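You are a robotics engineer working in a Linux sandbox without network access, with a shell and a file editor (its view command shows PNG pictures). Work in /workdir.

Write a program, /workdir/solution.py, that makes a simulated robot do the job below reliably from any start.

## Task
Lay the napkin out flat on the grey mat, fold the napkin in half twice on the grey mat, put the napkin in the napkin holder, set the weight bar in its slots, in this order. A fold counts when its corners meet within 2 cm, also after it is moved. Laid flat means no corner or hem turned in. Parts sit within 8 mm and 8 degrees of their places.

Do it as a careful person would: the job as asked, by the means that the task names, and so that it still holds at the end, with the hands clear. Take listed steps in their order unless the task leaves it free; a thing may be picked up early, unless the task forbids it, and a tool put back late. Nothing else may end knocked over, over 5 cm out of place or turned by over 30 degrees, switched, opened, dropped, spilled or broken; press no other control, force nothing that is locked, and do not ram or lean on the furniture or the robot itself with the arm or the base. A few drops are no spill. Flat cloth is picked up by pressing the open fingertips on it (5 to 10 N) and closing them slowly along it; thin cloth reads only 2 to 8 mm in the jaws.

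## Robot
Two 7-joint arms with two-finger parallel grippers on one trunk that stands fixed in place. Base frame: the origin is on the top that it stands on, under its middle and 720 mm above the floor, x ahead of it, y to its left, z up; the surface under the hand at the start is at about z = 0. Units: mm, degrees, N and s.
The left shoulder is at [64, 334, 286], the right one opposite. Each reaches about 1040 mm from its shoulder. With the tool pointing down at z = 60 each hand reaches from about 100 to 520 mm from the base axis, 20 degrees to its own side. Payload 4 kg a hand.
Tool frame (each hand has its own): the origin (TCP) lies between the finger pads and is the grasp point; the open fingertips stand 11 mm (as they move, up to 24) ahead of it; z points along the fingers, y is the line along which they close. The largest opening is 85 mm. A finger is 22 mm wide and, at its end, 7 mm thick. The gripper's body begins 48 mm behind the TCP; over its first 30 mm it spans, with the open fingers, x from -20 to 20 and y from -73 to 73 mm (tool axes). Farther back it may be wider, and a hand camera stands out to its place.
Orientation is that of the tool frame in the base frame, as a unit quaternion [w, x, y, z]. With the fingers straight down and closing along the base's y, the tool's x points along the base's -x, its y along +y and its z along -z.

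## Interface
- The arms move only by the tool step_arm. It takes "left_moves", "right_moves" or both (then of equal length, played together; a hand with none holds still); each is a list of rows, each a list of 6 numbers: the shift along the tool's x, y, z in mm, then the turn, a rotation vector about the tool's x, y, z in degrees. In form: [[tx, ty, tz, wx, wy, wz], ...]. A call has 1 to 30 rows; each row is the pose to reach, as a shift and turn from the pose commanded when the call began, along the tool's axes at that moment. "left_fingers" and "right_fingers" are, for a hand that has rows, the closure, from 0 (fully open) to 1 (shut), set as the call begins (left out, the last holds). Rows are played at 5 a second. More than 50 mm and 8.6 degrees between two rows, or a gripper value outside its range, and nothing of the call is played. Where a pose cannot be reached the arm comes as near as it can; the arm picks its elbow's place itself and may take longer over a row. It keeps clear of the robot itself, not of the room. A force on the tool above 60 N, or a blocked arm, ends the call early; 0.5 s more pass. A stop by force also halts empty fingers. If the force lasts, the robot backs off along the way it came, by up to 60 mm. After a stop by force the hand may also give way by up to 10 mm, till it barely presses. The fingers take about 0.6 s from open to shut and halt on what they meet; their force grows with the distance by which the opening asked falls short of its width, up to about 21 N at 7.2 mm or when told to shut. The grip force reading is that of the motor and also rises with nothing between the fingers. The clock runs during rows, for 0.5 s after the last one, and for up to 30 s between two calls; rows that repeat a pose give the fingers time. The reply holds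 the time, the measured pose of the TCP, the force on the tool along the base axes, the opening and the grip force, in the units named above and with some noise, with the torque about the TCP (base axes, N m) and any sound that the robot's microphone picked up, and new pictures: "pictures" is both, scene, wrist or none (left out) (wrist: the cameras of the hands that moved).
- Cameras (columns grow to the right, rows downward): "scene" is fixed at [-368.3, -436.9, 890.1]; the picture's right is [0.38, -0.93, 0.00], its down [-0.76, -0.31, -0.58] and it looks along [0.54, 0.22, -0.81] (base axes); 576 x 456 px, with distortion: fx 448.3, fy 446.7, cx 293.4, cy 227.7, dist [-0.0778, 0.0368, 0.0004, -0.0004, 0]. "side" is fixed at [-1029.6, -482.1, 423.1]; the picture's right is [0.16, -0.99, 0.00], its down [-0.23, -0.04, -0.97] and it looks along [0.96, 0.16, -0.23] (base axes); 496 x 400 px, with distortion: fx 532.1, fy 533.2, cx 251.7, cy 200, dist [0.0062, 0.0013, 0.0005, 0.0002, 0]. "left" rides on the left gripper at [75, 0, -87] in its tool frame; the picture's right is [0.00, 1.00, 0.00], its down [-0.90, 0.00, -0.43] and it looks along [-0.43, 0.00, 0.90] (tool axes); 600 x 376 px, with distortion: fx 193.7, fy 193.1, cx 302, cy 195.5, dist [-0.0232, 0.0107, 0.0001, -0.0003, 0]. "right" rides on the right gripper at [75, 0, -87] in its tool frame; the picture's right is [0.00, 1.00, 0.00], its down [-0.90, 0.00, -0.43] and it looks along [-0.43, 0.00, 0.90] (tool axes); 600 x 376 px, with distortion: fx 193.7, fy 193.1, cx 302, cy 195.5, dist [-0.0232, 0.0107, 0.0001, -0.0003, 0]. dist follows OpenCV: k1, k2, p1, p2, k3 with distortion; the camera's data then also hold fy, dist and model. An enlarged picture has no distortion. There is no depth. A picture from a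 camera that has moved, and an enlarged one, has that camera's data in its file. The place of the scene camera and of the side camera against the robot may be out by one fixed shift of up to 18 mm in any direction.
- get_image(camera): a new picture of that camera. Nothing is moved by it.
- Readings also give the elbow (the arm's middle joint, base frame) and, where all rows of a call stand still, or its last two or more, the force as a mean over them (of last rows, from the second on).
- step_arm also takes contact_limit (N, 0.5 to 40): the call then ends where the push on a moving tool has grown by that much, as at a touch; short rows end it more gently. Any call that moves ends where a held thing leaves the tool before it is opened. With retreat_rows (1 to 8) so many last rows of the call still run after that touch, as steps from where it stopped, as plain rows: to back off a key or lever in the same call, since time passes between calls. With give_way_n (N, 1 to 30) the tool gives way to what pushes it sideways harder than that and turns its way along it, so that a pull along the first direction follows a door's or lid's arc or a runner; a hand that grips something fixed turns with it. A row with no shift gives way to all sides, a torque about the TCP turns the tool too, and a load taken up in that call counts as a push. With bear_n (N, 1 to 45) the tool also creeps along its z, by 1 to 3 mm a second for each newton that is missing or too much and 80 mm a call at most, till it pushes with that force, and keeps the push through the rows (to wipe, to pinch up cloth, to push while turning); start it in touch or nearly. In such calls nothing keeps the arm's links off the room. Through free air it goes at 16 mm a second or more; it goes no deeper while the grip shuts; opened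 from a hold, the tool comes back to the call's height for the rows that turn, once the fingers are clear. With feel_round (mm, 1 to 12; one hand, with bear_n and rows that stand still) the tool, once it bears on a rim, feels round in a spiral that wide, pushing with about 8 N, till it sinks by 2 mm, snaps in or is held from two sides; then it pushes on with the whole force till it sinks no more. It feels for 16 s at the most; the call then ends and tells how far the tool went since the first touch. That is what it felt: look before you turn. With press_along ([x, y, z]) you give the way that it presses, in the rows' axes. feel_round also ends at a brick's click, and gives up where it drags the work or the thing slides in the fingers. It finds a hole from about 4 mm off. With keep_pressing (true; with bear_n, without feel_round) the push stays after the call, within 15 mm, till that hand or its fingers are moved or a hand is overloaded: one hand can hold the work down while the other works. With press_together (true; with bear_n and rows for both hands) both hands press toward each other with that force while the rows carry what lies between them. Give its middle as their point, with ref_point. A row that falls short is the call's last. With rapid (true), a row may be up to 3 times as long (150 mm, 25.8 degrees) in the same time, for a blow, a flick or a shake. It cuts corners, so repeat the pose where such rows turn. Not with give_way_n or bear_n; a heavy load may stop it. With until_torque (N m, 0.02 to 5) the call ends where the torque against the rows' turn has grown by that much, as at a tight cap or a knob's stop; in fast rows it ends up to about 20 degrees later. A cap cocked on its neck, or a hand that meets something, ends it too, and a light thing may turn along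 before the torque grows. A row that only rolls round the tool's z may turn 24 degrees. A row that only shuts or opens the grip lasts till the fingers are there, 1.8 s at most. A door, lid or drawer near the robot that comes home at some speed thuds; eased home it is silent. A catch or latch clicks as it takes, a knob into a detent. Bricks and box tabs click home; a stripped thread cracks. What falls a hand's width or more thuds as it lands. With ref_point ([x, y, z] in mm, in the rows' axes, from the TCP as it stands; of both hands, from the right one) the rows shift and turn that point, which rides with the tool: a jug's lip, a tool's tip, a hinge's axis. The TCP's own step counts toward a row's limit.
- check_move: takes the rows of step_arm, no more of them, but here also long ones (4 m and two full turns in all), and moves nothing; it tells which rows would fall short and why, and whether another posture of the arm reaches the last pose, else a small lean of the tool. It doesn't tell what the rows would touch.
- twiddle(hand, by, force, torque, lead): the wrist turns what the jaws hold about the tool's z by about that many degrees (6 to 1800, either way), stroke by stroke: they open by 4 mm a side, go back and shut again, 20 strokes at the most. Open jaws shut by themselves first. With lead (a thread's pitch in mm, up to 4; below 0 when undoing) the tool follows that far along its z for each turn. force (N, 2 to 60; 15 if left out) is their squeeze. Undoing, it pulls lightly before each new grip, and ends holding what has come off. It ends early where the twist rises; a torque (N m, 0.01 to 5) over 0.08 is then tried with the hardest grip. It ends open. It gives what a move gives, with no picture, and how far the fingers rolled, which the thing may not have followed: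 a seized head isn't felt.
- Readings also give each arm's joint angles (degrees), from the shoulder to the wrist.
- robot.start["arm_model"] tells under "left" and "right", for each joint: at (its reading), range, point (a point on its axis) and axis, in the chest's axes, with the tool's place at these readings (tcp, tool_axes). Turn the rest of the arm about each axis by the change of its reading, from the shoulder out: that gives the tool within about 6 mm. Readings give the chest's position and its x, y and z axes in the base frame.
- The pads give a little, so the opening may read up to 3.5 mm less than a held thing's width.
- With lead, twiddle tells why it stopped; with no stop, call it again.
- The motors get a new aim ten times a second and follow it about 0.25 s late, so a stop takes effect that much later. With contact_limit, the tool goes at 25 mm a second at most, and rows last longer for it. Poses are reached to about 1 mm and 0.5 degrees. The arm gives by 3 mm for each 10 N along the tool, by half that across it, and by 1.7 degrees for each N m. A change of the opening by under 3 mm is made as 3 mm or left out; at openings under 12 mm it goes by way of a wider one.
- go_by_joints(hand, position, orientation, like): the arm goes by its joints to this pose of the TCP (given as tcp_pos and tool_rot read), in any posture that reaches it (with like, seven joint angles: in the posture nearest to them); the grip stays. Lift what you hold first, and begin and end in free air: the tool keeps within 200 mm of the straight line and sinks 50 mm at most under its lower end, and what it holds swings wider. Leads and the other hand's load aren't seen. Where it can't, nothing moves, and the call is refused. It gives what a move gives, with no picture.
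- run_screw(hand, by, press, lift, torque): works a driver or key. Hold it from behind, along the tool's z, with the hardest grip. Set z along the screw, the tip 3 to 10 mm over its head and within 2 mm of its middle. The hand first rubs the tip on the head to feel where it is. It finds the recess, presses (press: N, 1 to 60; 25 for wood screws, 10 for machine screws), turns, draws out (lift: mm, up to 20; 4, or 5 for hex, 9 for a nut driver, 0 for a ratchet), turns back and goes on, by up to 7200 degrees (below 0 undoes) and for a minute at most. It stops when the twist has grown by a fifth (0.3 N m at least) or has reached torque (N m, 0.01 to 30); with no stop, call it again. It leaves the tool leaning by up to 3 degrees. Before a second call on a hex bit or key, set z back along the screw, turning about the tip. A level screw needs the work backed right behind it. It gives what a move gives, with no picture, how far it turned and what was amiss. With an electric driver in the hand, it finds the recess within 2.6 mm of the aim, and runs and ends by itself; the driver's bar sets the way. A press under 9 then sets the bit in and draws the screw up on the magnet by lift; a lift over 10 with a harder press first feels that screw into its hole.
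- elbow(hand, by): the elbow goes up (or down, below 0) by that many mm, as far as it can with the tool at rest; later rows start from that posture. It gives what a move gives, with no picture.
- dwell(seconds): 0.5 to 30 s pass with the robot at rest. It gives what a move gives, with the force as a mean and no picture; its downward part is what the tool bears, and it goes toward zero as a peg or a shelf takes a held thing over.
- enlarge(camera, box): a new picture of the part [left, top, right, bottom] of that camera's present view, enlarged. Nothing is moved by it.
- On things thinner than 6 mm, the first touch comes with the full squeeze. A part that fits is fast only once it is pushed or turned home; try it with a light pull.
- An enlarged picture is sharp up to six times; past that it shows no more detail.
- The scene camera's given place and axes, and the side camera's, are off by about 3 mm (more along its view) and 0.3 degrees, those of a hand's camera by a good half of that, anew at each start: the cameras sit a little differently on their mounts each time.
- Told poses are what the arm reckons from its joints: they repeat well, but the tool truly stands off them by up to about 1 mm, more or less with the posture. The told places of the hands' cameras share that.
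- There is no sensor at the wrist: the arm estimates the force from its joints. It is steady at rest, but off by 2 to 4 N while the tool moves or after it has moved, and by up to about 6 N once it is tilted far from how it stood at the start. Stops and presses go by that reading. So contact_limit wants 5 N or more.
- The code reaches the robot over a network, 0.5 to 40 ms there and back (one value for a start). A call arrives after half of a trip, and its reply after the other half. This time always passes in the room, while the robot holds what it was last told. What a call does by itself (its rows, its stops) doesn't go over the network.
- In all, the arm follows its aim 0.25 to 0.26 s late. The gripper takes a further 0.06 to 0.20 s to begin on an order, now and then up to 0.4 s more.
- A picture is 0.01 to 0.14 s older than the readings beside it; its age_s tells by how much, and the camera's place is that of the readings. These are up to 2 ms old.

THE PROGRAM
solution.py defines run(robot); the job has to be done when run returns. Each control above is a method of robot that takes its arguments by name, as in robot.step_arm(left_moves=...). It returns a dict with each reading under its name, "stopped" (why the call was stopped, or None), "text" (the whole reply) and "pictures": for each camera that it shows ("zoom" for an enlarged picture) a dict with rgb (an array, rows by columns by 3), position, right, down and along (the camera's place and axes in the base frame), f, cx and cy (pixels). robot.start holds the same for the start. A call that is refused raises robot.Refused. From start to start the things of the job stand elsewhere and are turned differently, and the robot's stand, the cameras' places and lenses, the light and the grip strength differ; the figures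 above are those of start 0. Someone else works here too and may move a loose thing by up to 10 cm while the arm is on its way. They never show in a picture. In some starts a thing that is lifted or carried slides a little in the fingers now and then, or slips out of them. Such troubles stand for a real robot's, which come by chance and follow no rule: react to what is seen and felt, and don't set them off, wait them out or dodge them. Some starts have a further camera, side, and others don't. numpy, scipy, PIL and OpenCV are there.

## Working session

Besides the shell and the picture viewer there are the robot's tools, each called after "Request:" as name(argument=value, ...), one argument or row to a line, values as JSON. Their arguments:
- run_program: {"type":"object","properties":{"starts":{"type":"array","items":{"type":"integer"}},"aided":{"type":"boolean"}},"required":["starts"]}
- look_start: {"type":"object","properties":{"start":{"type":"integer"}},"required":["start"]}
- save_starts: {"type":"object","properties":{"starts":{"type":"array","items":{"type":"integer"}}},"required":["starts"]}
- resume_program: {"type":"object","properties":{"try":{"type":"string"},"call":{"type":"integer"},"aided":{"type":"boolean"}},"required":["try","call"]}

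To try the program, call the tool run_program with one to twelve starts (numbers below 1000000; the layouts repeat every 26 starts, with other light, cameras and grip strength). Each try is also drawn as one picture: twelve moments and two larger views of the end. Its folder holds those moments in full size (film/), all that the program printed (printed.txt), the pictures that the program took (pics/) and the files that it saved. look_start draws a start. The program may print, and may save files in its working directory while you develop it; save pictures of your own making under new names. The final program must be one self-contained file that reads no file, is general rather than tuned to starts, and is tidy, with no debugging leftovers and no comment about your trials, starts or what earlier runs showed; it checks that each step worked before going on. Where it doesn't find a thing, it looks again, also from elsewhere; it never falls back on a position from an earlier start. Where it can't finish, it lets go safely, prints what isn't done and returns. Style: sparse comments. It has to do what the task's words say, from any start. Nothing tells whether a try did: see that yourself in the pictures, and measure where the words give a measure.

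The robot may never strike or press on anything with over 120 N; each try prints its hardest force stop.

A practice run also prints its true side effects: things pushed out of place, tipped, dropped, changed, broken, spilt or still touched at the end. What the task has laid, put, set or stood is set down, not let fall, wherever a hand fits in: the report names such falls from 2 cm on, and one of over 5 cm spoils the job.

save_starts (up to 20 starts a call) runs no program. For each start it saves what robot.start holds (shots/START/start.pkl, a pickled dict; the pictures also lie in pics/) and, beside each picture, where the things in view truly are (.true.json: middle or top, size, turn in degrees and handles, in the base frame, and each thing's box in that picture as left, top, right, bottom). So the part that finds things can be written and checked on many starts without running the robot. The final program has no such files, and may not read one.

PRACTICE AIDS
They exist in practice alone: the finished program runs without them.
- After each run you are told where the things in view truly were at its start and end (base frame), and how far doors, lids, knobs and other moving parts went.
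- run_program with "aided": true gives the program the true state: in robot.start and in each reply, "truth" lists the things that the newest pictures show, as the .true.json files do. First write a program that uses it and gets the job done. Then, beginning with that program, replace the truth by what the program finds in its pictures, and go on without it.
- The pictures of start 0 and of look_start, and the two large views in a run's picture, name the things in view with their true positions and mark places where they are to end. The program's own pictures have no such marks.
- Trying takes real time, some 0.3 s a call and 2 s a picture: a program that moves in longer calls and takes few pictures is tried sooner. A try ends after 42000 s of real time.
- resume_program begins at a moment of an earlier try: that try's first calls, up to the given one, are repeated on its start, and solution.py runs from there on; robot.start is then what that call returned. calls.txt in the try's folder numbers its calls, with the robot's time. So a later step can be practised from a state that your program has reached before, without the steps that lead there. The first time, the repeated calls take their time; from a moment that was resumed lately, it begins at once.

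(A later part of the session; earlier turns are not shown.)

```bash
cd /workdir && cat src/b_see.py; sed -n 262,376p src/d_job.py
```

```text
def project(picture, points):
    axes = np.array([picture['right'], picture['down'], picture['along']], float)
    q = (np.asarray(points, float) - picture['position']) @ axes.T
    x, y = (q[..., i] / np.maximum(q[..., 2], 1e-3) for i in (0, 1))
    if picture.get('dist') is not None:
        k1, k2, p1, p2, k3 = picture['dist']
        r2 = np.minimum(x * x + y * y, 6.0)
        k = 1 + r2 * (k1 + r2 * (k2 + r2 * k3))
        x, y = (x * k + 2 * p1 * x * y + p2 * (r2 + 2 * x * x), y * k + p1 * (r2 + 2 * y * y) + 2 * p2 * x * y)
    return np.stack([picture['cx'] + picture['f'] * x, picture['cy'] + picture.get('fy', picture['f']) * y], -1)


def disc(radius):
    return cv2.getStructuringElement(cv2.MORPH_ELLIPSE, (2 * int(radius) + 1,) * 2)


def opened(mask, radius):
    return cv2.morphologyEx(mask.astype(np.uint8), cv2.MORPH_OPEN, disc(radius)) > 0


def closed(mask, radius):
    return cv2.morphologyEx(mask.astype(np.uint8), cv2.MORPH_CLOSE, disc(radius)) > 0


def grown(mask, radius):
    return cv2.dilate(mask.astype(np.uint8), disc(radius)) > 0


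def largest(mask):
    count, labels, stats, _ = cv2.connectedComponentsWithStats(mask.astype(np.uint8))
    return labels == 1 + np.argmax(stats[1:, cv2.CC_STAT_AREA]) if count > 1 else mask


class Plan:
    """A picture redrawn as seen from straight above, on a level plane; rows run along x, columns along y."""

    def __init__(self, picture, low, high, z=0.0, cell=1.5, fingers=False):
        self.low, self.cell = np.array(low, float), cell
        x, y = np.meshgrid(np.arange(low[0], high[0], cell), np.arange(low[1], high[1], cell), indexing='ij')
        self.xy = np.stack([x, y], -1)
        uv = project(picture, np.stack([x, y, np.full_like(x, z)], -1)).astype(np.float32)
        height, width = picture['rgb'].shape[:2]
        self.seen = self.clear = (uv > 1).all(-1) & (uv < [width - 2, height - 2]).all(-1)
        if fingers:
            u, v = (uv - [picture['cx'], picture['cy']]).transpose(2, 0, 1) / picture['f']
            self.clear = self.seen & ((v < 0.05) | (np.abs(u) > 0.6 + v))
        self.rgb = cv2.remap(np.asarray(picture['rgb'], np.float32), uv[..., 0], uv[..., 1], cv2.INTER_LINEAR,
                             borderMode=cv2.BORDER_REPLICATE) + 4

    def outline(self, mask):
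        contours, _ = cv2.findContours(mask.astype(np.uint8), cv2.RETR_EXTERNAL, cv2.CHAIN_APPROX_NONE)
        return max(contours, key=len)[:, 0, ::-1] * self.cell + self.low

    def wood(self):
        """About one on the wooden top, about zero on everything grey, black or red."""
        yellow = cv2.GaussianBlur(self.rgb[..., 1] - self.rgb[..., 2], (0, 0), 0.7)
        low, high = np.percentile(yellow[self.seen], (15, 92))
        return np.clip((yellow - low) / max(high - low, 10), 0, 0.8) / 0.8

    def moved(self, values, by):
        shift = np.float32([[1, 0, by[1] / self.cell], [0, 1, by[0] / self.cell]])
        return cv2.warpAffine(values, shift, values.shape[1::-1], borderMode=cv2.BORDER_REPLICATE)

    def corner(self, mask, guess, outward, reach=45.0):
        """The mask's corner near a guess and the directions of its two hems, the clockwise one first."""
        contours, _ = cv2.findContours(mask.astype(np.uint8), cv2.RETR_EXTERNAL, cv2.CHAIN_APPROX_NONE)
        cells = np.concatenate([np.zeros((0, 2), int)] + [c[:, 0, ::-1] for c in contours if len(c) > 80])
        points = cells[~grown(~self.clear, 5 / self.cell)[tuple(cells.T)]] * self.cell + self.low
        near = points[np.linalg.norm(points - guess, axis=1) < reach]
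        if len(near) < 20:
            return None
        tip = near[np.argmax(near @ outward)]
        away = np.linalg.norm(points - tip, axis=1)
        lines = []
        for side in (1, -1):
            hem = points[(away > 7) & (away < 36) & (side * (points - tip) @ left_of(outward) > 0)]
            if len(hem) < 10:
                return None
            line = cv2.fitLine(hem.astype(np.float32), cv2.DIST_HUBER, 1.0, 0.01, 0.01)[:, 0].astype(float)
            lines.append((line[2:], line[:2] * np.sign(line[:2] @ (line[2:] - tip))))
        (a, u), (b, v) = lines
        if abs(u @ v) > 0.6:
            return None
        crossing = a + np.linalg.solve(np.array([u, -v]).T, b - a)[0] * u
        return (crossing if np.linalg.norm(crossing - tip) < 8 else tip), u, v

    def edge(self, mask, p, way, half=6.0):
        """The point at which a line from p leaves the mask for good."""
        offsets = self.xy[mask] - p
        along = offsets[np.abs(offsets @ left_of(way)) < half] @ way
        if len(along) < 30:
            raise Failed('the napkin is not where it was expected')
        return p + way * np.sort(along)[-int(half / self.cell)]

    def stripes(self):
        return opened(self.cloth() & ~self.red(), 1.5 / self.cell)

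    def first_stripe(self, p, way):
        """How far from p the middle of the first stripe lies that crosses a line, or None."""
        offsets = self.xy[self.stripes()] - p
        along = offsets[(np.abs(offsets @ left_of(way)) < 8) & (offsets @ way > 22) & (offsets @ way < 75)] @ way
        if len(along) * self.cell ** 2 < 50:
            return None
        return np.median(along[along < np.percentile(along, 5) + 10])

    def top_corner(self, guess, along, across, stripe):
        """The uppermost layer's corner, told by where its first stripe ends; both directions point inward."""
        lengths, widths = np.arange(50, -35, -1.0), np.arange(-24, 24.1, 0.5)
        cells = (guess + lengths[:, None, None] * along + (stripe + widths[:, None]) * across - self.low) / self.cell
        i, j = cells.astype(np.float32).transpose(2, 0, 1)
        rows = cv2.remap(self.stripes().astype(np.uint8), j, i, cv2.INTER_NEAREST) > 0
        if not rows[0].any():
            return None
        track = [min(widths[rows[0]], key=abs)]
        for row in rows:
            near = widths[row & (np.abs(widths - track[-1]) < 8)]
            if len(near) < 6:
                break
            track.append(near.mean())
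            if len(track) > 9 and abs(track[-1] - track[-5]) > 2.8:
                del track[-2:]
                break
        return guess + lengths[len(track) - 2] * along + track[-4] * across if len(track) > 8 else None

    def even(self, mask):
        """Whether the stripes run the same way all over the cloth."""
        slope = np.stack(np.gradient(cv2.GaussianBlur(np.log(self.rgb[..., 1]), (0, 0), 1.5 / self.cell)), -1)
        depth = cv2.distanceTransform(mask.astype(np.uint8), cv2.DIST_L2, 5) * self.cell
        slope *= (depth > 16)[..., None]
        ways = np.linalg.eigh(np.einsum('ijk,ijl->kl', slope, slope))[1]
        along, across = (cv2.blur((slope @ way) ** 2, (int(60 / self.cell),) * 2) for way in ways.T)
        return (along < 0.7 * across)[depth > 36].all()

    def red(self):
        r, g, b = np.log(cv2.GaussianBlur(self.rgb, (0, 0), 0.7)).transpose(2, 0, 1)
        return (r + b - 2 * g > 0.26) & (r - g > 0.3) & (r > np.log(35)) & self.seen

    def cloth(self):
        """The red cloth together with its light stripes."""
        red = opened(self.red(), 1)
        if not red.any():
            return red
        r, g, b = cv2.GaussianBlur(self.rgb, (0, 0), 0.7).transpose(2, 0, 1).copy()
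        spread = 6 / self.cell
        shade = cv2.GaussianBlur(r * red, (0, 0), spread) / (cv2.GaussianBlur(red.astype(np.float32), (0, 0), spread) + 1e-6)
        stripes = b > 1.2 * cv2.morphologyEx(b, cv2.MORPH_OPEN, disc(10 / self.cell))
        stripes &= grown(red, 10 / self.cell) & self.seen & (r > 0.88 * shade)
        inner = stripes & closed(red, 6 / self.cell)
        stripes &= g / b < 1.07 * np.median((g / b)[inner if inner.any() else red])
        return opened(closed(red | stripes, 4.5 / self.cell), 4.5 / self.cell)

    def pile(self):
        """The folded cloth together with the light hems of its lower layers."""
        red, light = largest(closed(self.red(), 6 / self.cell)), self.rgb[..., 1]
        stripes = light[red & self.stripes()]
        hems = grown(red, 9 / self.cell) & (light > 0.8 * np.median(stripes if len(stripes) else np.inf))
        return largest(opened(closed(red | hems, 3 / self.cell), 4 / self.cell))


class Box:
    """A rectangle that stands out by being wooden, or by not being so."""

    def __init__(self, length, width, wooden=False):
        self.half, self.wooden = np.array([length, width]) / 2, wooden
        self.size = np.linalg.norm(self.half)

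    def scores(self, plan, yaws):
        values = (plan.wood() if self.wooden else 1 - plan.wood()).astype(np.float32)
        half = int((self.size + 10) / plan.cell)
        grid = np.stack(np.mgrid[-half:half + 1, -half:half + 1], -1) * plan.cell
        for yaw in yaws:
            inside = (self.half - np.abs(grid @ np.array([direction(yaw), direction(yaw + 90)]).T)).min(-1)
            shape = np.clip(inside / plan.cell + 0.5, 0, 1).astype(np.float32)
            kernel = shape - cv2.GaussianBlur(shape, (0, 0), 5 / plan.cell)
            yield cv2.filter2D(values, -1, kernel / (kernel * shape).sum())


class Bar:
    """A light shaft with a crosspiece at each end or, fallen over, with the knob on its left.
    Each part differs in colour from both of its flanks."""
    size = 128.0

    def __init__(self, fallen=False):
        self.fallen = fallen
        self.height, self.period = (19, 360) if fallen else (10, 180)

    def scores(self, plan, yaws):
        light = (plan.rgb[..., 1] > 0.33 * np.percentile(plan.rgb[plan.seen][:, 1], 75)) & plan.seen & ~plan.red()
        colour = cv2.GaussianBlur(np.log(plan.rgb + 20), (0, 0), 1.2 / plan.cell)
        colour = 3 * colour - 2 * colour.mean(-1, keepdims=True)

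        def line(flank):
            a, b = (colour - plan.moved(colour, side * flank) for side in (1, -1))
            a, b, between = (np.sqrt(np.einsum('ijk,ijk->ij', c, c)) for c in (a, b, a - b))
            return np.tanh(1.5 * np.maximum(a + b - between, 0)) * light
        for yaw in yaws:
            u, v = direction(yaw), direction(yaw + 90)
            shaft, cross = line((5 + 2 * plan.cell) * v), line(((12 if self.fallen else 3.3) + 2 * plan.cell) * u)
            shaft = sum(plan.moved(shaft, t * u) for t in (-18, -6, 6, 18)) / 4
            places = ((0, -15), (0, -23)) if self.fallen else product((124.7, -124.7), (10, -10))
            parts = [plan.moved(shaft, t * u) for t in (-96, -48, 48, 96)]
            parts += [plan.moved(cross, t * u + s * v) for t, s in places]
            yield np.exp(np.log(np.array(parts) + 0.02).mean(0))


MAT, HOLDER, KNOB, BAR, FALLEN_BAR = Box(460, 520), Box(235, 235), Box(22, 22, wooden=True), Bar(), Bar(fallen=True)


def locate(picture, shape, z, low, high, yaws):
    """Score, place and heading of a shape whose middle lies between two points; found roughly and then finely."""
    scores = []
    for cell in (2.0, 0.8):
        plan = Plan(picture, np.subtract(low, shape.size + 20), np.add(high, shape.size + 20), z, cell)
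        where = ((plan.xy >= low) & (plan.xy <= high)).all(-1)
        table = np.array([score[where] for score in shape.scores(plan, yaws)])
        turn, index = np.unravel_index(np.argmax(table), table.shape)
        scores.append(float(table[turn, index]))
        place, yaw = plan.xy[where][index], float(yaws[turn])
        low, high, yaws = place - 5, place + 5, yaw + np.arange(-2, 2.1, 0.25)
    return scores[0], place, yaw


def between_posts(picture, centre, yaw):
    """The holder's middle, told by the posts that flank its slots and stand out dark beside the rim."""
    plan = Plan(picture, centre - 140, centre + 140, POSTS, 0.5)
    ahead, aside = ((plan.xy - centre) @ direction(yaw + turn) for turn in (0, 90))
    shifts = []
    for side in (1, -1):
        band = (np.abs(ahead) < 40) & (np.abs(aside - side * 114) < 3)
        light = plan.rgb[band][:, 0]
        shifts.append(ahead[band][light <= np.percentile(light, (10, 90)).mean()].mean())
    return centre + np.clip(np.mean(shifts), -5, 5) * direction(yaw)


def polygon_area(points):
    x, y = points[..., 0], points[..., 1]
    return (x * np.roll(y, -1, -1) - y * np.roll(x, -1, -1)).sum(-1) / 2


class Cloth:
    """The napkin's outline. Corners go near-left, near-right, far-right, far-left; side i starts at corner i."""

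    def __init__(self, plan, mask):
        if mask.sum() * plan.cell ** 2 < 2000:
            raise Unclear('the napkin was not found')
        self.mask, self.outline, self.even = mask, plan.outline(mask), plan.even(mask)
        if polygon_area(self.outline) < 0:
            self.outline = self.outline[::-1]
        self.area = polygon_area(self.outline)
        self.contour = self.outline.astype(np.float32)
        hull = cv2.approxPolyDP(cv2.convexHull(self.contour), 2.0, True)[:, 0].astype(float)
        if len(hull) < 4:
            hull = cv2.convexHull(self.contour)[:, 0].astype(float)
        fours = hull[np.array(list(combinations(range(len(hull)), 4)))]
        four = fours[np.argmax(np.abs(polygon_area(fours)))]
        if polygon_area(four) < 0:
            four = four[::-1]
        sides = np.array([unit(v) for v in np.roll(four, -1, 0) - four])
        self.corners = np.roll(four, -np.argmax(np.roll(sides[:, 1], 2) - sides[:, 1]), 0)
        self.lengths = np.linalg.norm(np.roll(self.corners, -1, 0) - self.corners, axis=1)
        self.centre = self.corners.mean(0)
        self.square = np.array([self.sharp_corner(i) for i in range(4)])
        self.sides = np.linalg.norm(np.roll(self.square, -1, 0) - self.square, axis=1)
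        near_left, near_right, far_right, far_left = self.square
        self.far = unit(far_left + far_right - near_left - near_right - left_of(far_left + near_left - far_right - near_right))

    def measures(self, width, depth, slack, fill):
        """Whether it is a rectangle of about that size."""
        diagonals = np.linalg.norm(self.corners[:2] - self.corners[2:], axis=1)
        return (np.all(np.abs(self.lengths - [width, depth] * 2) < slack) and np.ptp(diagonals) < 2 * slack
                and self.area > fill * width * depth)

    def flat(self):
        """Whether it lies open, with no corner or hem turned in."""
        return (self.even and self.measures(SIDE, SIDE, 24, 0.935) and self.sides.min() > SIDE - 20
                and all(self.depth(p) > -10 for p in self.square))

    def strip(self):
        return self.even and self.measures(SIDE, SIDE / 2, 24, 0.88) and np.all(np.abs(self.sides[1::2] - 183) < 13)

    def packet(self):
        return self.even and self.measures(SIDE / 2, SIDE / 2, 35, 0.82)

    def ends(self, far):
        """The left and the right end of the far or the near side, at least a hand's width apart."""
        left, right = self.corners[[3, 2] if far else [0, 1]]
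        if left[1] - right[1] < 150:
            out = self.outline[:, 0] * (1 if far else -1)
            tip = self.outline[np.argmax(out)]
            other = self.outline[np.argmax(out + 10 * np.minimum(np.abs(self.outline[:, 1] - tip[1]), 180))]
            right, left = sorted((tip, other), key=lambda p: p[1])
        return {'left': left, 'right': right}

    def side_points(self, i):
        a, b = (np.argmin(np.linalg.norm(self.outline - self.corners[k % 4], axis=1)) for k in (i, i + 1))
        return np.roll(self.outline, -a, 0)[:(b - a) % len(self.outline) + 1]

    def sharp_corner(self, i):
        """Where the two hems that meet at a corner cross."""
        lines = []
        for side in (i - 1, i):
            points = self.side_points(side)
            away = np.linalg.norm(points - self.corners[i], axis=1)
            points = points[(away > 10) & (away < 60)].astype(np.float32)
            if len(points) < 5:
                return self.corners[i]
            lines.append(cv2.fitLine(points, cv2.DIST_HUBER, 1.5, 0.01, 0.01)[:, 0].astype(float))
        a, b = lines
        t = np.linalg.lstsq(np.array([a[:2], -b[:2]]).T, b[2:] - a[2:], rcond=1e-2)[0]
        crossing = a[2:] + t[0] * a[:2]
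        return crossing if np.linalg.norm(crossing - self.corners[i]) < 15 else self.corners[i]

    def depth(self, p):
        """How far p lies inside the outline."""
        return cv2.pointPolygonTest(self.contour, (float(p[0]), float(p[1])), True)

    def inside(self, p, depth):
        """The first point from p toward the middle that lies so deep inside the outline."""
        way = unit(self.centre - p)
        for t in np.arange(0, np.linalg.norm(self.centre - p), 2.0):
            if self.depth(p + t * way) >= depth:
                return p + t * way
        return self.centre


            self.stripes[hand] = self.plan.first_stripe(hem, inward)
        span = self.take_corners(Edge(cloth.far, left_of(cloth.far), dict.fromkeys(HANDS, heading(cloth.far) + 90)),
                                 {'left': cloth.square[3], 'right': cloth.square[2]})
        half = np.clip(span + 3, SIDE, SIDE + 5) / 2
        edge = Edge(direction(0), direction(90), dict.fromkeys(HANDS, 90))
        hem = np.array([self.mat[0] + MAT.half[0] - 20, MIDLINE])
        corners = {hand: hem + side * half for hand, side in edge.sides.items()}
        hands.carry(edge.route(corners, (-8, 170, 0)), pace=35)
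        self.lay_lower_half(edge, corners)
        unfolding = {'left': -39, 'right': -25} if self.creased else {'left': -43, 'right': -27}
        for station, options in (((-78, 62, 0), {'pictures': 'wrist'}), ((unfolding, 39, 0), {})):
            corners = self.lower_corners(edge, corners)
            middle = (corners['left'][1] + corners['right'][1]) / 2 + STAGGER
            aims = {hand: np.array([p[0], middle]) + half * edge.sides[hand] for hand, p in corners.items()}
            hands.carry(edge.route(aims, station), pace=22, **options)
        # Where the layer falls depends on which corner is freed first.
        for hand in HANDS:
            hands.stay([hand], 1, opening=50)
        self.pat_down(edge, aims)
        hands.hover(edge.goals(corners, -15, {'left': -5, 'right': 65}), OPENING, 110)
        self.check_first_fold(edge, corners)
        self.folds, self.strip_tries = 1, 0

    def lay_lower_half(self, edge, corners):
        """The hanging hem skims the mat so as not to roll under; where it has, a corner lags, and it is laid again."""
        for _ in range(3):
            self.hands.carry(edge.route(corners, (-8, 300, 0), (75, 372, 0)), pace=35)
            self.hands.carry(edge.route(corners, (50, 337, 0), (-20, 330, 0)), pace=24)
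            self.hands.carry(edge.route(corners, (-58, 312, 0), (-148, 232, 12), (-238, 140, 24)), pace=28)
            self.hands.carry(edge.route(corners, (-178, 150, 12), (-118, 110, 0)), pace=28, pictures='wrist')
            ahead = [(p - corners[hand]) @ edge.out for hand, p in self.lower_corners(edge, corners).items()]
            if np.ptp(ahead) < 8 and min(ahead) > -4:
                break

    def lower_corners(self, edge, guesses):
        corners = dict(guesses)
        for hand in HANDS:
            with suppress(Failed):
                corners[hand] = self.hands.corner(hand, guesses[hand], edge.out + edge.sides[hand], 5.0)[0]
        return corners

    def pat_down(self, edge, corners):
        """Flattens the corners that were pinched. The left one is first brushed back, or its tip may roll under."""
        hands, pats = self.hands, edge.goals(corners, -22, 10)
        hands.move({hand: [(at(p, 50), R)] for hand, (p, R) in pats.items()})
        hands.stay(HANDS, 1, opening=0)
        hands.move(edge.route({'left': corners['left']}, (12, 30, 0), (12, 9, 0), (-22, 9, 0), (-22, 30, 0)), pace=12)
        hands.press(pats, 0, 6.0, 2.0)
        hands.rise(HANDS)

    def upper_corner(self, plan, corner, along, across, side):
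        """Where the top layer's corner is, by the stripes; None where they do not tell."""
        return self.stripes.get(side) and plan.top_corner(corner, along, across, self.stripes[side])

    def check_first_fold(self, edge, corners):
        for hand, corner in corners.items():
            upper = self.upper_corner(self.hands.plan(hand, corner, 3.0), corner, -edge.out, -edge.sides[hand], hand)
            if upper is not None:
                ahead, aside = upper - corner
                if np.hypot(ahead, aside) > 21 or aside < -8 or (hand == 'right' and ahead < 2):
                    raise Failed('the corners of the first fold do not meet')

    def draw_strip(self):
        """Slides the strip away from the right shoulder, to where both hands have room at its end."""
        cloth, starts, ends = self.cloth, {}, {}
        for hand, side in zip(HANDS, (1, -1)):
            aside = side * (cloth.sides[2] / 2 - 45)
            starts[hand] = cloth.square[2:].mean(0) - 45 * cloth.far + aside * left_of(cloth.far), tool(90)
            ends[hand] = (self.mat[0] + MAT.half[0] - 45, MIDLINE + aside), tool(90)
        self.hands.drag(starts, ends, pace=8)

    def second_fold(self):
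        """Turns the right half of the strip over onto the left half, keeping it taut so that the fold forms in the middle."""
        hands = self.hands
        near_left, near_right, far_right, far_left = self.cloth.square
        onward = unit(far_left + near_left - far_right - near_right)
        yaw = heading(onward)
        yaws = {'left': yaw - 90, 'right': yaw + 90}
        self.take_short_hem(Edge(-onward, left_of(onward), yaws))
        edge, reach = Edge(onward, left_of(onward), yaws), SIDE / 2 - HELD
        apart = -(hands.tip('left') - hands.tip('right'))[:2] @ edge.sides['right']

        def route(hinge, *stations):
            """A station is the angle through which the half has turned, and how far the left and the right hand lean."""
            hinges = {'left': hinge + apart * edge.sides['left'], 'right': hinge}
            return {hand: [(at(hinges[hand] - reach * direction(angle)[0] * onward, reach * direction(angle)[1]),
                            tool(yaws[hand], yaw + 180, leans[i])) for angle, *leans in stations]
                    for i, hand in enumerate(HANDS)}
        hinge = hands.tip('right')[:2] + reach * onward
        hands.carry(route(hinge, (15, -12, -40), (35, -10, -25), (60, 0, -10), (85, 0, 0)), pace=28)
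        hands.raise_elbows()
        hands.carry(route(hinge, (100, 5, 5)), pace=28, pictures='wrist')
        self.note('over')
        corner = self.outer_corner('right', edge, far_left - 12 * onward)
        hinge = edge.place('right', corner, -SIDE / 2 - 8, GRIP + 5)
        landing = route(hinge, (130, 10, 20), (150, 10, 25), (165, 10, 30), (176, 10, 30))
        landing['left'][-1] = route(hinge, (171, 10, 30))['left'][0]
        hands.carry(landing, pace=22)
        self.note('placed')
        hands.shift({'left': (0, 0, 0), 'right': (0, 0, 7)}, opening=24)
        tip, R = hands.pose('left')
        sweep = {'left': [(at(tip[:2] + ahead * onward, z), R) for ahead, z in ((45, 24), (50, 80))],
                 'right': [(at(edge.place('right', corner, ahead, GRIP + 5), z), tool(yaw + 90, yaw + 180, lean))
                           for ahead, z, lean in ((4, 17, 20), (9, 80, 0))]}
        hands.move(sweep, pace=15)
        hands.move({'right': [((470, -200, 170), tool(135))]})
        self.folds = 2
        self.note('released')

    # Putting away

    def drift(self):
        """The angle by which the trailing napkin lies off the hand's line."""
        (tip, R), distance = self.hands.pose('right'), 140
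        back = -unit(R[:2, 1])
```

```bash
cd /workdir && ls runs/246_start260/pics | tr '\n' ' '; echo; tail -50 runs/246_start260/calls.txt | cut -c1-200
```

```text
000_left.json 000_left.png 000_right.json 000_right.png 000_scene.json 000_scene.png 000_side.json 000_side.png 005_zoom.json 005_zoom.png 006_right.json 006_right.png 008_right.json 008_right.png 012_right.json 012_right.png 024_zoom.json 024_zoom.png 025_left.json 025_left.png 025_right.json 025_right.png 037_zoom.json 037_zoom.png 038_left.json 038_left.png 038_right.json 038_right.png 055_zoom.json 055_zoom.png 056_left.json 056_left.png 056_right.json 056_right.png 067_zoom.json 067_zoom.png 068_left.json 068_left.png 068_right.json 068_right.png 080_zoom.json 080_zoom.png 081_left.json 081_left.png 081_right.json 081_right.png 093_left.json 093_left.png 093_right.json 093_right.png 095_left.json 095_left.png 095_right.json 095_right.png 106_left.json 106_left.png 106_right.json 106_right.png 111_zoom.json 111_zoom.png 113_left.json 113_left.png 113_right.json 113_right.png 133_right.json 133_right.png 138_left.json 138_left.png 138_right.json 138_right.png 148_zoom.json 148_zoom.png 149_right.json 149_right.png 150_right.json 150_right.png 152_right.json 152_right.png 158_right.json 158_right.png 164_right.json 164_right.png 165_right.json 165_right.png 173_right.json 173_right.png 176_right.json 176_right.png 178_right.json 178_right.png 179_right.json 179_right.png 180_right.json 180_right.png 183_right.json 183_right.png 192_right.json 192_right.png 193_right.json 193_right.png 194_right.json 194_right.png 196_right.json 196_right.png 199_right.json 199_right.png 205_right.json 205_right.png 
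120 235.3 s step_arm
121 238.6 s step_arm
122 241.8 s step_arm
123 243.3 s step_arm
124 244.2 s step_arm
125 245.2 s step_arm
126 246.5 s step_arm
127 251.6 s step_arm
128 257.7 s step_arm
129 258.8 s step_arm
130 259.8 s step_arm
131 260.9 s step_arm
132 264.5 s step_arm
133 267.7 s step_arm
134 268.8 s step_arm
135 269.8 s step_arm
136 270.7 s step_arm
137 271.7 s step_arm
138 273.4 s step_arm
139 274.3 s step_arm
140 277.5 s step_arm
141 278.9 s step_arm
142 284.2 s go_by_joints
143 287.2 s step_arm
144 288.9 s step_arm
145 292.2 s step_arm
146 296.5 s step_arm
147 297.9 s step_arm
148 299.6 s step_arm
149 300.8 s step_arm
150 307.3 s step_arm
151 308.0 s step_arm
152 309.8 s step_arm
153 310.9 s step_arm
154 312.2 s step_arm
155 313.5 s step_arm
156 317.1 s go_by_joints
157 320.0 s step_arm
158 321.9 s step_arm
159 325.4 s step_arm
160 329.6 s step_arm
161 331.0 s step_arm
162 332.7 s step_arm
163 333.9 s step_arm
164 336.6 s step_arm
165 337.4 s step_arm
166 339.7 s step_arm
167 340.9 s step_arm
168 342.0 s step_arm
169 342.9 s step_arm
```

```bash
cd /workdir && cat > w/cx.py <<'E'
import sys,re,glob,json,numpy as np
rows=[]
for run in sys.argv[1:]:
  for d in sorted(glob.glob('runs/%s_start*'%run),key=lambda s:int(s.split('start')[1])):
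    try: L=open(d+'/log.txt').read().split('\n')
    except Exception: continue
    src=open(d+'/solution.py').read()
    g=re.search(r'goal = centre - ([\d.]+) \* direction\(yaw\)(.*)',src)
    H=np.array([100,-530 if int(d.split('start')[1])%26==5 else -580])
    k=[i for i,l in enumerate(L) if l.startswith('  P') and 'put_away' in l]
    if not k: continue
    w0=float(L[k[0]].split()[-1]); M=L[k[0]:]
    ws=[float(re.findall(r' w([\d.]+)',l)[1]) for l in M if l.startswith('put_away')]
    T=[]
    for i,l in enumerate(M):
        m=re.search(r'TRUE folds 2.*?mid (\[.*?\]).*spread ([\d.]+) (\[.*)',l)
        if m: T.append((np.array(json.loads(m[1])[:2])-H, np.array(json.loads(m[3]))[:,:2]-H))
    if not T: continue
    n=sum(l.startswith('settle') for l in M)//2
    print(d[5:], 'goal',g[1], 'w0 %.1f'%w0,'settles',n,'w',ws[:3],'first',T[0][0],'last',T[-1][0],'c0',T[0][1][0],T[-1][1][0])
E
python3 w/cx.py 224 240; grep -n "put_away\|TRAY\|settle" runs/240_start242/log.txt | cut -c1-250
```

```text
167:put_away:12      t236.1 r523 l[381,-10,396] F[1,0,-1] w85.1 r[380,-400,201] F[1,0,2] w0.0 | [[406,53,1],[407,52,8],[406,56,6],[410,56,1]] 0.26 31.0
175:settle:1         t245.2 r540 l[381,-10,396] F[1,0,-1] w85.1 r[303,-107,3] F[1,0,4] w23.9 | [[406,53,1],[406,44,6],[406,56,6],[410,56,1]] 0.26 31.0
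176:settle:1         t246.1 r543 l[381,-10,396] F[1,0,-1] w85.1 r[303,-107,2] F[0,0,0] w9.9 | [[406,53,1],[406,42,7],[406,56,6],[410,56,1]] 0.26 30.0
177:settle:1         t247.0 r546 l[381,-10,396] F[1,0,-1] w85.1 r[303,-107,3] F[0,1,3] w32.0 | [[406,53,1],[406,43,7],[406,56,6],[410,56,1]] 0.26 31.0
178:settle:1         t248.3 r553 l[381,-10,396] F[1,0,-1] w85.1 r[303,-107,2] F[1,-1,2] w2.3 | [[406,53,1],[404,37,7],[405,53,8],[409,56,1]] 0.25 34.0
179:put_away:23      t253.4 r583 l[381,-10,396] F[1,0,-1] w85.1 r[394,-648,30] F[2,2,0] w2.3 | [[470,-478,1],[470,-498,7],[468,-481,8],[472,-475,1]] 0.25 49.0
180:put_away:26      t259.2 r619 l[381,-9,396] F[1,0,-1] w85.1 r[20,-578,26] F[3,1,1] w2.3 | [[193,-664,5],[170,-664,10],[189,-661,12],[193,-667,5]] 0.25 54.0
181:put_away:1       t260.3 r622 l[381,-9,396] F[1,0,-1] w85.1 r[20,-578,26] F[3,1,1] w38.4 | [[193,-664,5],[170,-664,10],[189,-661,12],[193,-667,5]] 0.26 33.0
183:put_away:3       t263.3 r625 l[381,-10,396] F[1,0,-1] w85.1 r[80,-679,151] F[1,0,1] w38.4 | [[193,-664,5],[170,-664,10],[189,-661,12],[193,-667,5]] 0.26 33.0
185:   TRAY middle [  92.8 -576.3] turn 3.3 len [194.0, 182.0, 181.0, 195.0] sides [199.0, 180.0, 189.0, 197.0] area 0.266 truth [96.0, -577.0, 8.0]
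197:   TRAY middle [ 104.3 -576.5] turn 1.5 len [194.0, 194.0, 181.0, 192.0] sides [202.0, 194.0, 184.0, 197.0] area 0.270 truth [106.0, -577.0, 8.0]
```

```bash
cd /workdir && sed -i "s/k=\[i for i,l in enumerate(L) if l.startswith('  P') and 'put_away' in l\]/k=[i for i,l in enumerate(L) if l.startswith('  P') and any(x.startswith('put_away') for x in L[:i])]/" w/cx.py && python3 w/cx.py 209 216 224 240; sed -n 160,200p runs/240_start242/log.txt | cut -c1-220
```

```text
209_start170 goal 78 w0 2.3 settles 0 w [2.3, 2.3, 38.3] first [-12.  -3.] last [-7. -4.] c0 [ 75 -97] [ 75 -97]
209_start171 goal 78 w0 10.0 settles 3 w [2.4, 2.4, 38.3] first [-6.  0.] last [-4. -1.] c0 [ 86 -89] [ 86 -89]
209_start172 goal 78 w0 10.4 settles 3 w [8.6, 2.5, 38.5] first [-6.  0.] last [-3.  0.] c0 [ 86 -93] [ 86 -93]
209_start173 goal 78 w0 9.1 settles 1 w [2.4, 2.4, 38.4] first [-8. -5.] last [-1. -6.] c0 [ 88 -94] [ 89 -94]
209_start174 goal 78 w0 8.8 settles 2 w [2.4, 2.4, 38.4] first [-6.  4.] last [1. 4.] c0 [ 93 -81] [ 93 -81]
209_start175 goal 78 w0 11.6 settles 2 w [2.3, 2.3, 38.9] first [-9.  0.] last [-8.  0.] c0 [ 85 -88] [ 85 -88]
209_start176 goal 78 w0 2.3 settles 0 w [2.3, 2.3, 38.3] first [-3.  7.] last [3. 7.] c0 [ 92 -80] [ 92 -80]
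209_start177 goal 78 w0 1.9 settles 0 w [1.9, 1.9, 38.1] first [12.  2.] last [12.  2.] c0 [109 -89] [109 -89]
209_start178 goal 78 w0 2.4 settles 0 w [2.4, 2.4, 38.4] first [-1.  3.] last [5. 3.] c0 [ 96 -88] [ 96 -88]
209_start179 goal 78 w0 2.4 settles 0 w [2.4, 2.4, 38.4] first [-3.  6.] last [3. 4.] c0 [ 93 -79] [ 93 -79]
209_start180 goal 78 w0 10.9 settles 3 w [10.0, 2.4, 38.4] first [-7. -4.] last [-1. -3.] c0 [ 88 -93] [ 88 -93]
209_start181 goal 78 w0 2.4 settles 0 w [2.4, 2.4, 38.4] first [-1.  5.] last [7. 4.] c0 [ 96 -84] [ 96 -84]
216_start177 goal 78 w0 2.4 settles 0 w [2.4, 2.4, 2.4] first [-3. -4.] last [ 0. -4.] c0 [ 96 -90] [ 96 -90]
216_start182 goal 78 w0 2.3 settles 0 w [2.3, 2.3, 2.3] first [-3. 10.] last [ 3. 10.] c0 [ 92 -79] [ 92 -79]
216_start183 goal 78 w0 9.9 settles 3 w [9.3, 2.4, 2.4] first [-9. -8.] last [-2. -9.] c0 [  78 -103] [  78 -103]
216_start184 goal 78 w0 2.3 settles 0 w [2.3, 2.3, 2.3] first [-5.  8.] last [-2.  8.] c0 [ 91 -83] [ 92 -83]
216_start185 goal 78 w0 10.8 settles 3 w [9.1, 2.4, 2.4] first [-9. -7.] last [-4. -7.] c0 [ 86 -93] [ 86 -93]
216_start186 goal 78 w0 2.8 settles 0 w [2.8, 2.8, 2.8] first [ 1. -3.] last [ 6. -3.] c0 [ 98 -88] [ 98 -88]
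216_start187 goal 78 w0 10.1 settles 3 w [8.6, 2.5, 2.5] first [-9.  0.] last [-6.  0.] c0 [ 90 -84] [ 90 -84]
216_start188 goal 78 w0 9.2 settles 1 w [2.7, 2.7, 2.7] first [-8.  5.] last [-6.  5.] c0 [ 77 -87] [ 77 -87]
216_start189 goal 78 w0 10.5 settles 2 w [2.5, 2.5, 2.5] first [-6.  2.] last [-2.  1.] c0 [ 91 -86] [ 91 -86]
216_start190 goal 78 w0 11.2 settles 3 w [2.4, 2.4, 2.4] first [-1.  4.] last [6. 4.] c0 [ 97 -84] [ 97 -83]
216_start191 goal 78 w0 11.1 settles 1 w [2.7, 2.7, 2.7] first [-6. -7.] last [-4. -7.] c0 [ 88 -90] [ 88 -90]
216_start192 goal 78 w0 11.2 settles 3 w [8.0, 2.4, 2.4] first [-7.  3.] last [-3.  3.] c0 [ 87 -87] [ 87 -87]
224_start210 goal 77.5 w0 10.4 settles 3 w [10.4, 2.3, 38.3] first [-9.  1.] last [1. 1.] c0 [ 86 -85] [ 86 -85]
224_start217 goal 77.5 w0 10.9 settles 3 w [9.9, 2.6, 38.4] first [-5.  0.] last [-1. -1.] c0 [ 88 -90] [ 88 -90]
224_start218 goal 77.5 w0 3.0 settles 0 w [2.2, 2.2, 38.5] first [-1. -1.] last [ 2. -2.] c0 [ 90 -88] [ 90 -88]
224_start219 goal 77.5 w0 2.7 settles 0 w [2.7, 2.7, 37.5] first [-4. -1.] last [-2. -1.] c0 [ 85 -92] [ 85 -92]
224_start220 goal 77.5 w0 2.5 settles 0 w [2.5, 2.5, 38.5] first [-5.  2.] last [3. 2.] c0 [ 94 -85] [ 95 -85]
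224_start221 goal 77.5 w0 3.0 settles 0 w [2.3, 2.3, 38.4] first [-7. -1.] last [-3. -1.] c0 [ 84 -87] [ 84 -87]
224_start222 goal 77.5 w0 6.0 settles 1 w [2.9, 2.9, 37.7] first [-9.  1.] last [-4. -1.] c0 [ 83 -93] [ 83 -93]
224_start223 goal 77.5 w0 2.3 settles 0 w [2.3, 2.3, 38.4] first [-3.  1.] last [1. 1.] c0 [ 90 -86] [ 90 -86]
224_start224 goal 77.5 w0 11.2 settles 3 w [7.9, 2.4, 38.4] first [-6.  1.] last [-3.  0.] c0 [ 90 -85] [ 90 -85]
224_start225 goal 77.5 w0 9.9 settles 3 w [9.2, 2.3, 38.4] first [-7.  6.] last [-2.  7.] c0 [ 96 -68] [ 96 -68]
224_start226 goal 77.5 w0 2.5 settles 0 w [2.5, 2.5, 38.5] first [-4.  1.] last [0. 1.] c0 [ 94 -84] [ 95 -84]
224_start227 goal 77.5 w0 10.8 settles 3 w [2.8, 2.8, 37.6] first [-5.  4.] last [1. 3.] c0 [ 94 -82] [ 94 -82]
240_start240 goal 78.5 w0 2.3 settles 0 w [2.3, 2.3, 38.4] first [-5. -6.] last [ 0. -6.] c0 [ 80 -96] [ 80 -96]
240_start241 goal 78.5 w0 11.5 settles 3 w [10.8, 2.4, 38.4] first [-5. -2.] last [ 3. -3.] c0 [ 88 -92] [ 88 -92]
240_start242 goal 78.5 w0 10.3 settles 2 w [2.3, 2.3, 38.4] first [-4.  3.] last [6. 3.] c0 [ 93 -84] [ 93 -84]
240_start243 goal 78.5 w0 10.0 settles 1 w [2.7, 2.7, 37.6] first [-4.  6.] last [4. 5.] c0 [ 93 -81] [ 93 -81]
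240_start244 goal 78.5 w0 9.2 settles 1 w [2.5, 2.5, 38.4] first [-6. -3.] last [ 1. -5.] c0 [ 91 -92] [ 91 -92]
240_start245 goal 78.5 w0 11.5 settles 3 w [11.5, 2.3, 38.3] first [-10.   0.] last [-4.  0.] c0 [ 85 -85] [ 85 -85]
240_start246 goal 78.5 w0 2.3 settles 0 w [2.3, 2.3, 38.3] first [-5.  0.] last [1. 0.] c0 [ 90 -91] [ 90 -91]
240_start247 goal 78.5 w0 2.3 settles 0 w [2.3, 2.3, 38.3] first [-4.  6.] last [1. 3.] c0 [ 90 -87] [ 90 -87]
240_start248 goal 78.5 w0 3.3 settles 0 w [2.9, 2.9, 37.6] first [-2.  3.] last [5. 2.] c0 [ 86 -90] [ 86 -90]
240_start249 goal 78.5 w0 10.7 settles 3 w [10.1, 2.3, 38.4] first [-8.  0.] last [ 0. -2.] c0 [ 85 -91] [ 85 -91]
240_start250 goal 78.5 w0 2.9 settles 0 w [2.4, 2.4, 38.5] first [-5. -1.] last [ 2. -2.] c0 [  75 -102] [  75 -102]
240_start251 goal 78.5 w0 2.8 settles 0 w [2.8, 2.8, 37.6] first [-4.  4.] last [3. 1.] c0 [ 84 -90] [ 84 -90]
swing left [37.1, 14.9, -4.2, 69.6, -7.8, 87.8, 48.8] 227.7
   SEEN area 0.255 no dep -9.2 corners [[233, 79], [208, -102], [396, -128], [407, 54]] len [183.0, 191.0, 182.0, 176.0] sides [186.0, 202.0, 184.0, 188.0] square [[222, 81], [202, -104], [402, -129], [408, 55]]
   TRUE folds 2 open 0.26 top 31.0 mid [312.0, -27.0, 4.0] d03 5 d12 5 spread 8.6 [[406,53,1],[407,52,8],[406,56,6],[410,56,1]]
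look:12          t230.7 r517 l[381,-10,396] F[1,0,-1] w85.1 r[191,-569,268] F[1,1,0] w0.0 | [[406,53,1],[407,52,8],[406,56,6],[410,56,1]] 0.26 31.0
   LOCATE HOLDER z20 score 0.55 [  97.9 -580.9] 0.00
look:3           t232.6 r520 l[380,-10,396] F[1,0,-1] w85.1 r[119,-580,168] F[0,1,0] w0.0 | [[406,53,1],[407,52,8],[406,56,6],[410,56,1]] 0.26 31.0
   LOCATE HOLDER z20 score 0.45 [  97.7 -580.3] 0.00
put_away:12      t236.1 r523 l[381,-10,396] F[1,0,-1] w85.1 r[380,-400,201] F[1,0,2] w0.0 | [[406,53,1],[407,52,8],[406,56,6],[410,56,1]] 0.26 31.0
hover:11         t238.8 r525 l[381,-10,396] F[1,0,-1] w85.1 r[302,-105,108] F[1,0,2] w50.8 | [[406,53,1],[407,52,8],[406,56,6],[410,56,1]] 0.26 31.0
   EDGE [311. -24.] -96 [ 301.  -120.8]
press:5          t240.5 r526 l[381,-10,396] F[1,0,-1] w85.1 r[303,-108,6] F[1,0,1] w50.8 | [[406,53,1],[407,52,8],[406,56,6],[410,56,1]] 0.26 31.0
press:2          t241.4 r528 l[381,-10,396] F[1,0,-1] w85.1 r[302,-106,3] F[2,0,2] w50.8 | [[406,53,1],[407,52,8],[406,56,6],[410,56,1]] 0.26 31.0
press:2          t242.3 r529 l[381,-10,396] F[1,0,-1] w85.1 r[303,-107,2] F[1,0,6] w51.3 | [[406,53,1],[407,52,8],[406,56,6],[410,56,1]] 0.26 31.0
pinch:1          t243.9 r535 l[381,-10,396] F[1,0,-1] w85.1 r[303,-107,2] F[1,-3,7] w10.3 | [[406,53,1],[406,43,7],[406,55,6],[410,56,1]] 0.26 30.0
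  P next_step run right -9.88 -10.00 6.0 10.3
settle:1         t245.2 r540 l[381,-10,396] F[1,0,-1] w85.1 r[303,-107,3] F[1,0,4] w23.9 | [[406,53,1],[406,44,6],[406,56,6],[410,56,1]] 0.26 31.0
settle:1         t246.1 r543 l[381,-10,396] F[1,0,-1] w85.1 r[303,-107,2] F[0,0,0] w9.9 | [[406,53,1],[406,42,7],[406,56,6],[410,56,1]] 0.26 30.0
settle:1         t247.0 r546 l[381,-10,396] F[1,0,-1] w85.1 r[303,-107,3] F[0,1,3] w32.0 | [[406,53,1],[406,43,7],[406,56,6],[410,56,1]] 0.26 31.0
settle:1         t248.3 r553 l[381,-10,396] F[1,0,-1] w85.1 r[303,-107,2] F[1,-1,2] w2.3 | [[406,53,1],[404,37,7],[405,53,8],[409,56,1]] 0.25 34.0
put_away:23      t253.4 r583 l[381,-10,396] F[1,0,-1] w85.1 r[394,-648,30] F[2,2,0] w2.3 | [[470,-478,1],[470,-498,7],[468,-481,8],[472,-475,1]] 0.25 49.0
put_away:26      t259.2 r619 l[381,-9,396] F[1,0,-1] w85.1 r[20,-578,26] F[3,1,1] w2.3 | [[193,-664,5],[170,-664,10],[189,-661,12],[193,-667,5]] 0.25 54.0
put_away:1       t260.3 r622 l[381,-9,396] F[1,0,-1] w85.1 r[20,-578,26] F[3,1,1] w38.4 | [[193,-664,5],[170,-664,10],[189,-661,12],[193,-667,5]] 0.26 33.0
rise:2           t261.4 r624 l[381,-9,396] F[1,0,-1] w85.1 r[20,-579,111] F[1,0,0] w38.4 | [[193,-664,5],[170,-664,10],[189,-661,12],[193,-667,5]] 0.26 33.0
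put_away:3       t263.3 r625 l[381,-10,396] F[1,0,-1] w85.1 r[80,-679,151] F[1,0,1] w38.4 | [[193,-664,5],[170,-664,10],[189,-661,12],[193,-667,5]] 0.26 33.0
look:13          t266.9 r628 l[381,-10,396] F[1,0,-1] w85.1 r[235,-601,168] F[1,2,1] w0.0 | [[193,-664,5],[170,-664,10],[189,-661,12],[193,-667,5]] 0.26 33.0
   TRAY middle [  92.8 -576.3] turn 3.3 len [194.0, 182.0, 181.0, 195.0] sides [199.0, 180.0, 189.0, 197.0] area 0.266 truth [96.0, -577.0, 8.0]
   TRUE folds 2 open 0.26 top 33.0 mid [96.0, -577.0, 8.0] d03 3 d12 19 spread 23.7 [[193,-664,5],[170,-664,10],[189,-661,12],[193,-667,5]]
   EDGE [ 191. -618.] -177 [ -12.  -629.7]
  U f3 r est-guess [4, 1] err [-3, -1] stripe 33.16949023501323
hover:13         t270.1 r630 l[381,-9,396] F[1,0,-1] w85.1 r[134,-595,75] F[1,-2,2] w0.0 | [[193,-664,5],[170,-664,10],[189,-661,12],[193,-667,5]] 0.26 33.0
press:3          t271.3 r632 l[381,-10,396] F[1,0,-1] w85.1 r[132,-595,9] F[1,1,1] w0.0 | [[193,-664,5],[170,-664,10],[189,-661,12],[193,-667,5]] 0.26 33.0
press:2          t272.2 r633 l[381,-10,396] F[1,0,-1] w85.1 r[132,-595,7] F[0,1,2] w0.0 | [[193,-664,5],[170,-664,10],[189,-661,12],[193,-667,5]] 0.26 33.0
press:2          t273.1 r636 l[381,-10,396] F[1,0,-1] w85.1 r[132,-594,7] F[0,0,2] w0.0 | [[193,-664,5],[170,-664,10],[189,-661,12],[193,-667,5]] 0.26 33.0
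press:2          t274.1 r642 l[381,-9,396] F[1,0,-1] w85.1 r[132,-595,6] F[0,1,4] w0.0 | [[193,-664,5],[170,-664,10],[189,-661,12],[193,-667,5]] 0.26 33.0
drag:6           t275.8 r654 l[381,-9,396] F[1,0,-1] w85.1 r[159,-597,6] F[-2,0,5] w0.0 | [[193,-664,5],[194,-668,9],[207,-664,8],[195,-667,6]] 0.27 38.0
drag:2           t276.7 r657 l[381,-10,396] F[1,0,-1] w85.1 r[161,-598,75] F[0,1,0] w0.0 | [[193,-664,5],[192,-667,9],[207,-664,9],[195,-667,6]] 0.27 36.0
look:13          t279.8 r660 l[381,-10,396] F[1,0,-1] w85.1 r[236,-599,168] F[0,1,0] w0.0 | [[193,-664,5],[192,-667,9],[207,-664,9],[195,-667,6]] 0.27 36.0
   TRAY middle [ 104.3 -576.5] turn 1.5 len [194.0, 194.0, 181.0, 192.0] sides [202.0, 194.0, 184.0, 197.0] area 0.270 truth [106.0, -577.0, 8.0]
   TRUE folds 2 open 0.27 top 36.0 mid [106.0, -577.0, 8.0] d03 4 d12 15 spread 15.3 [[193,-664,5],[192,-667,9],[207,-664,9],[195,-667,6]]
   EDGE [ 191. -618.] -177 [   4.1 -628.7]
  U f3 r est-guess [5, -3] err [-3, -1] stripe 33.16949023501323
```

```bash
cd /workdir && ls runs/*/s*trail* | head -40; grep -h "X trail" runs/21[3-6]*/log.txt | head -30
```

```text
runs/162_start52/s23_trail.png
runs/162_start53/s23_trail.png
runs/162_start54/s23_trail.png
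runs/162_start55/s23_trail.png
runs/162_start56/s23_trail.png
runs/162_start57/s23_trail.png
runs/162_start58/s25_trail.png
runs/162_start59/s23_trail.png
runs/162_start60/s23_trail.png
runs/162_start61/s23_trail.png
runs/162_start62/s25_trail.png
runs/162_start63/s23_trail.png
runs/163_start58/s02_trail.png
runs/164_start53/s02_trail.png
runs/165_start58/s02_trail.png
runs/166_start58/s02_trail.png
```

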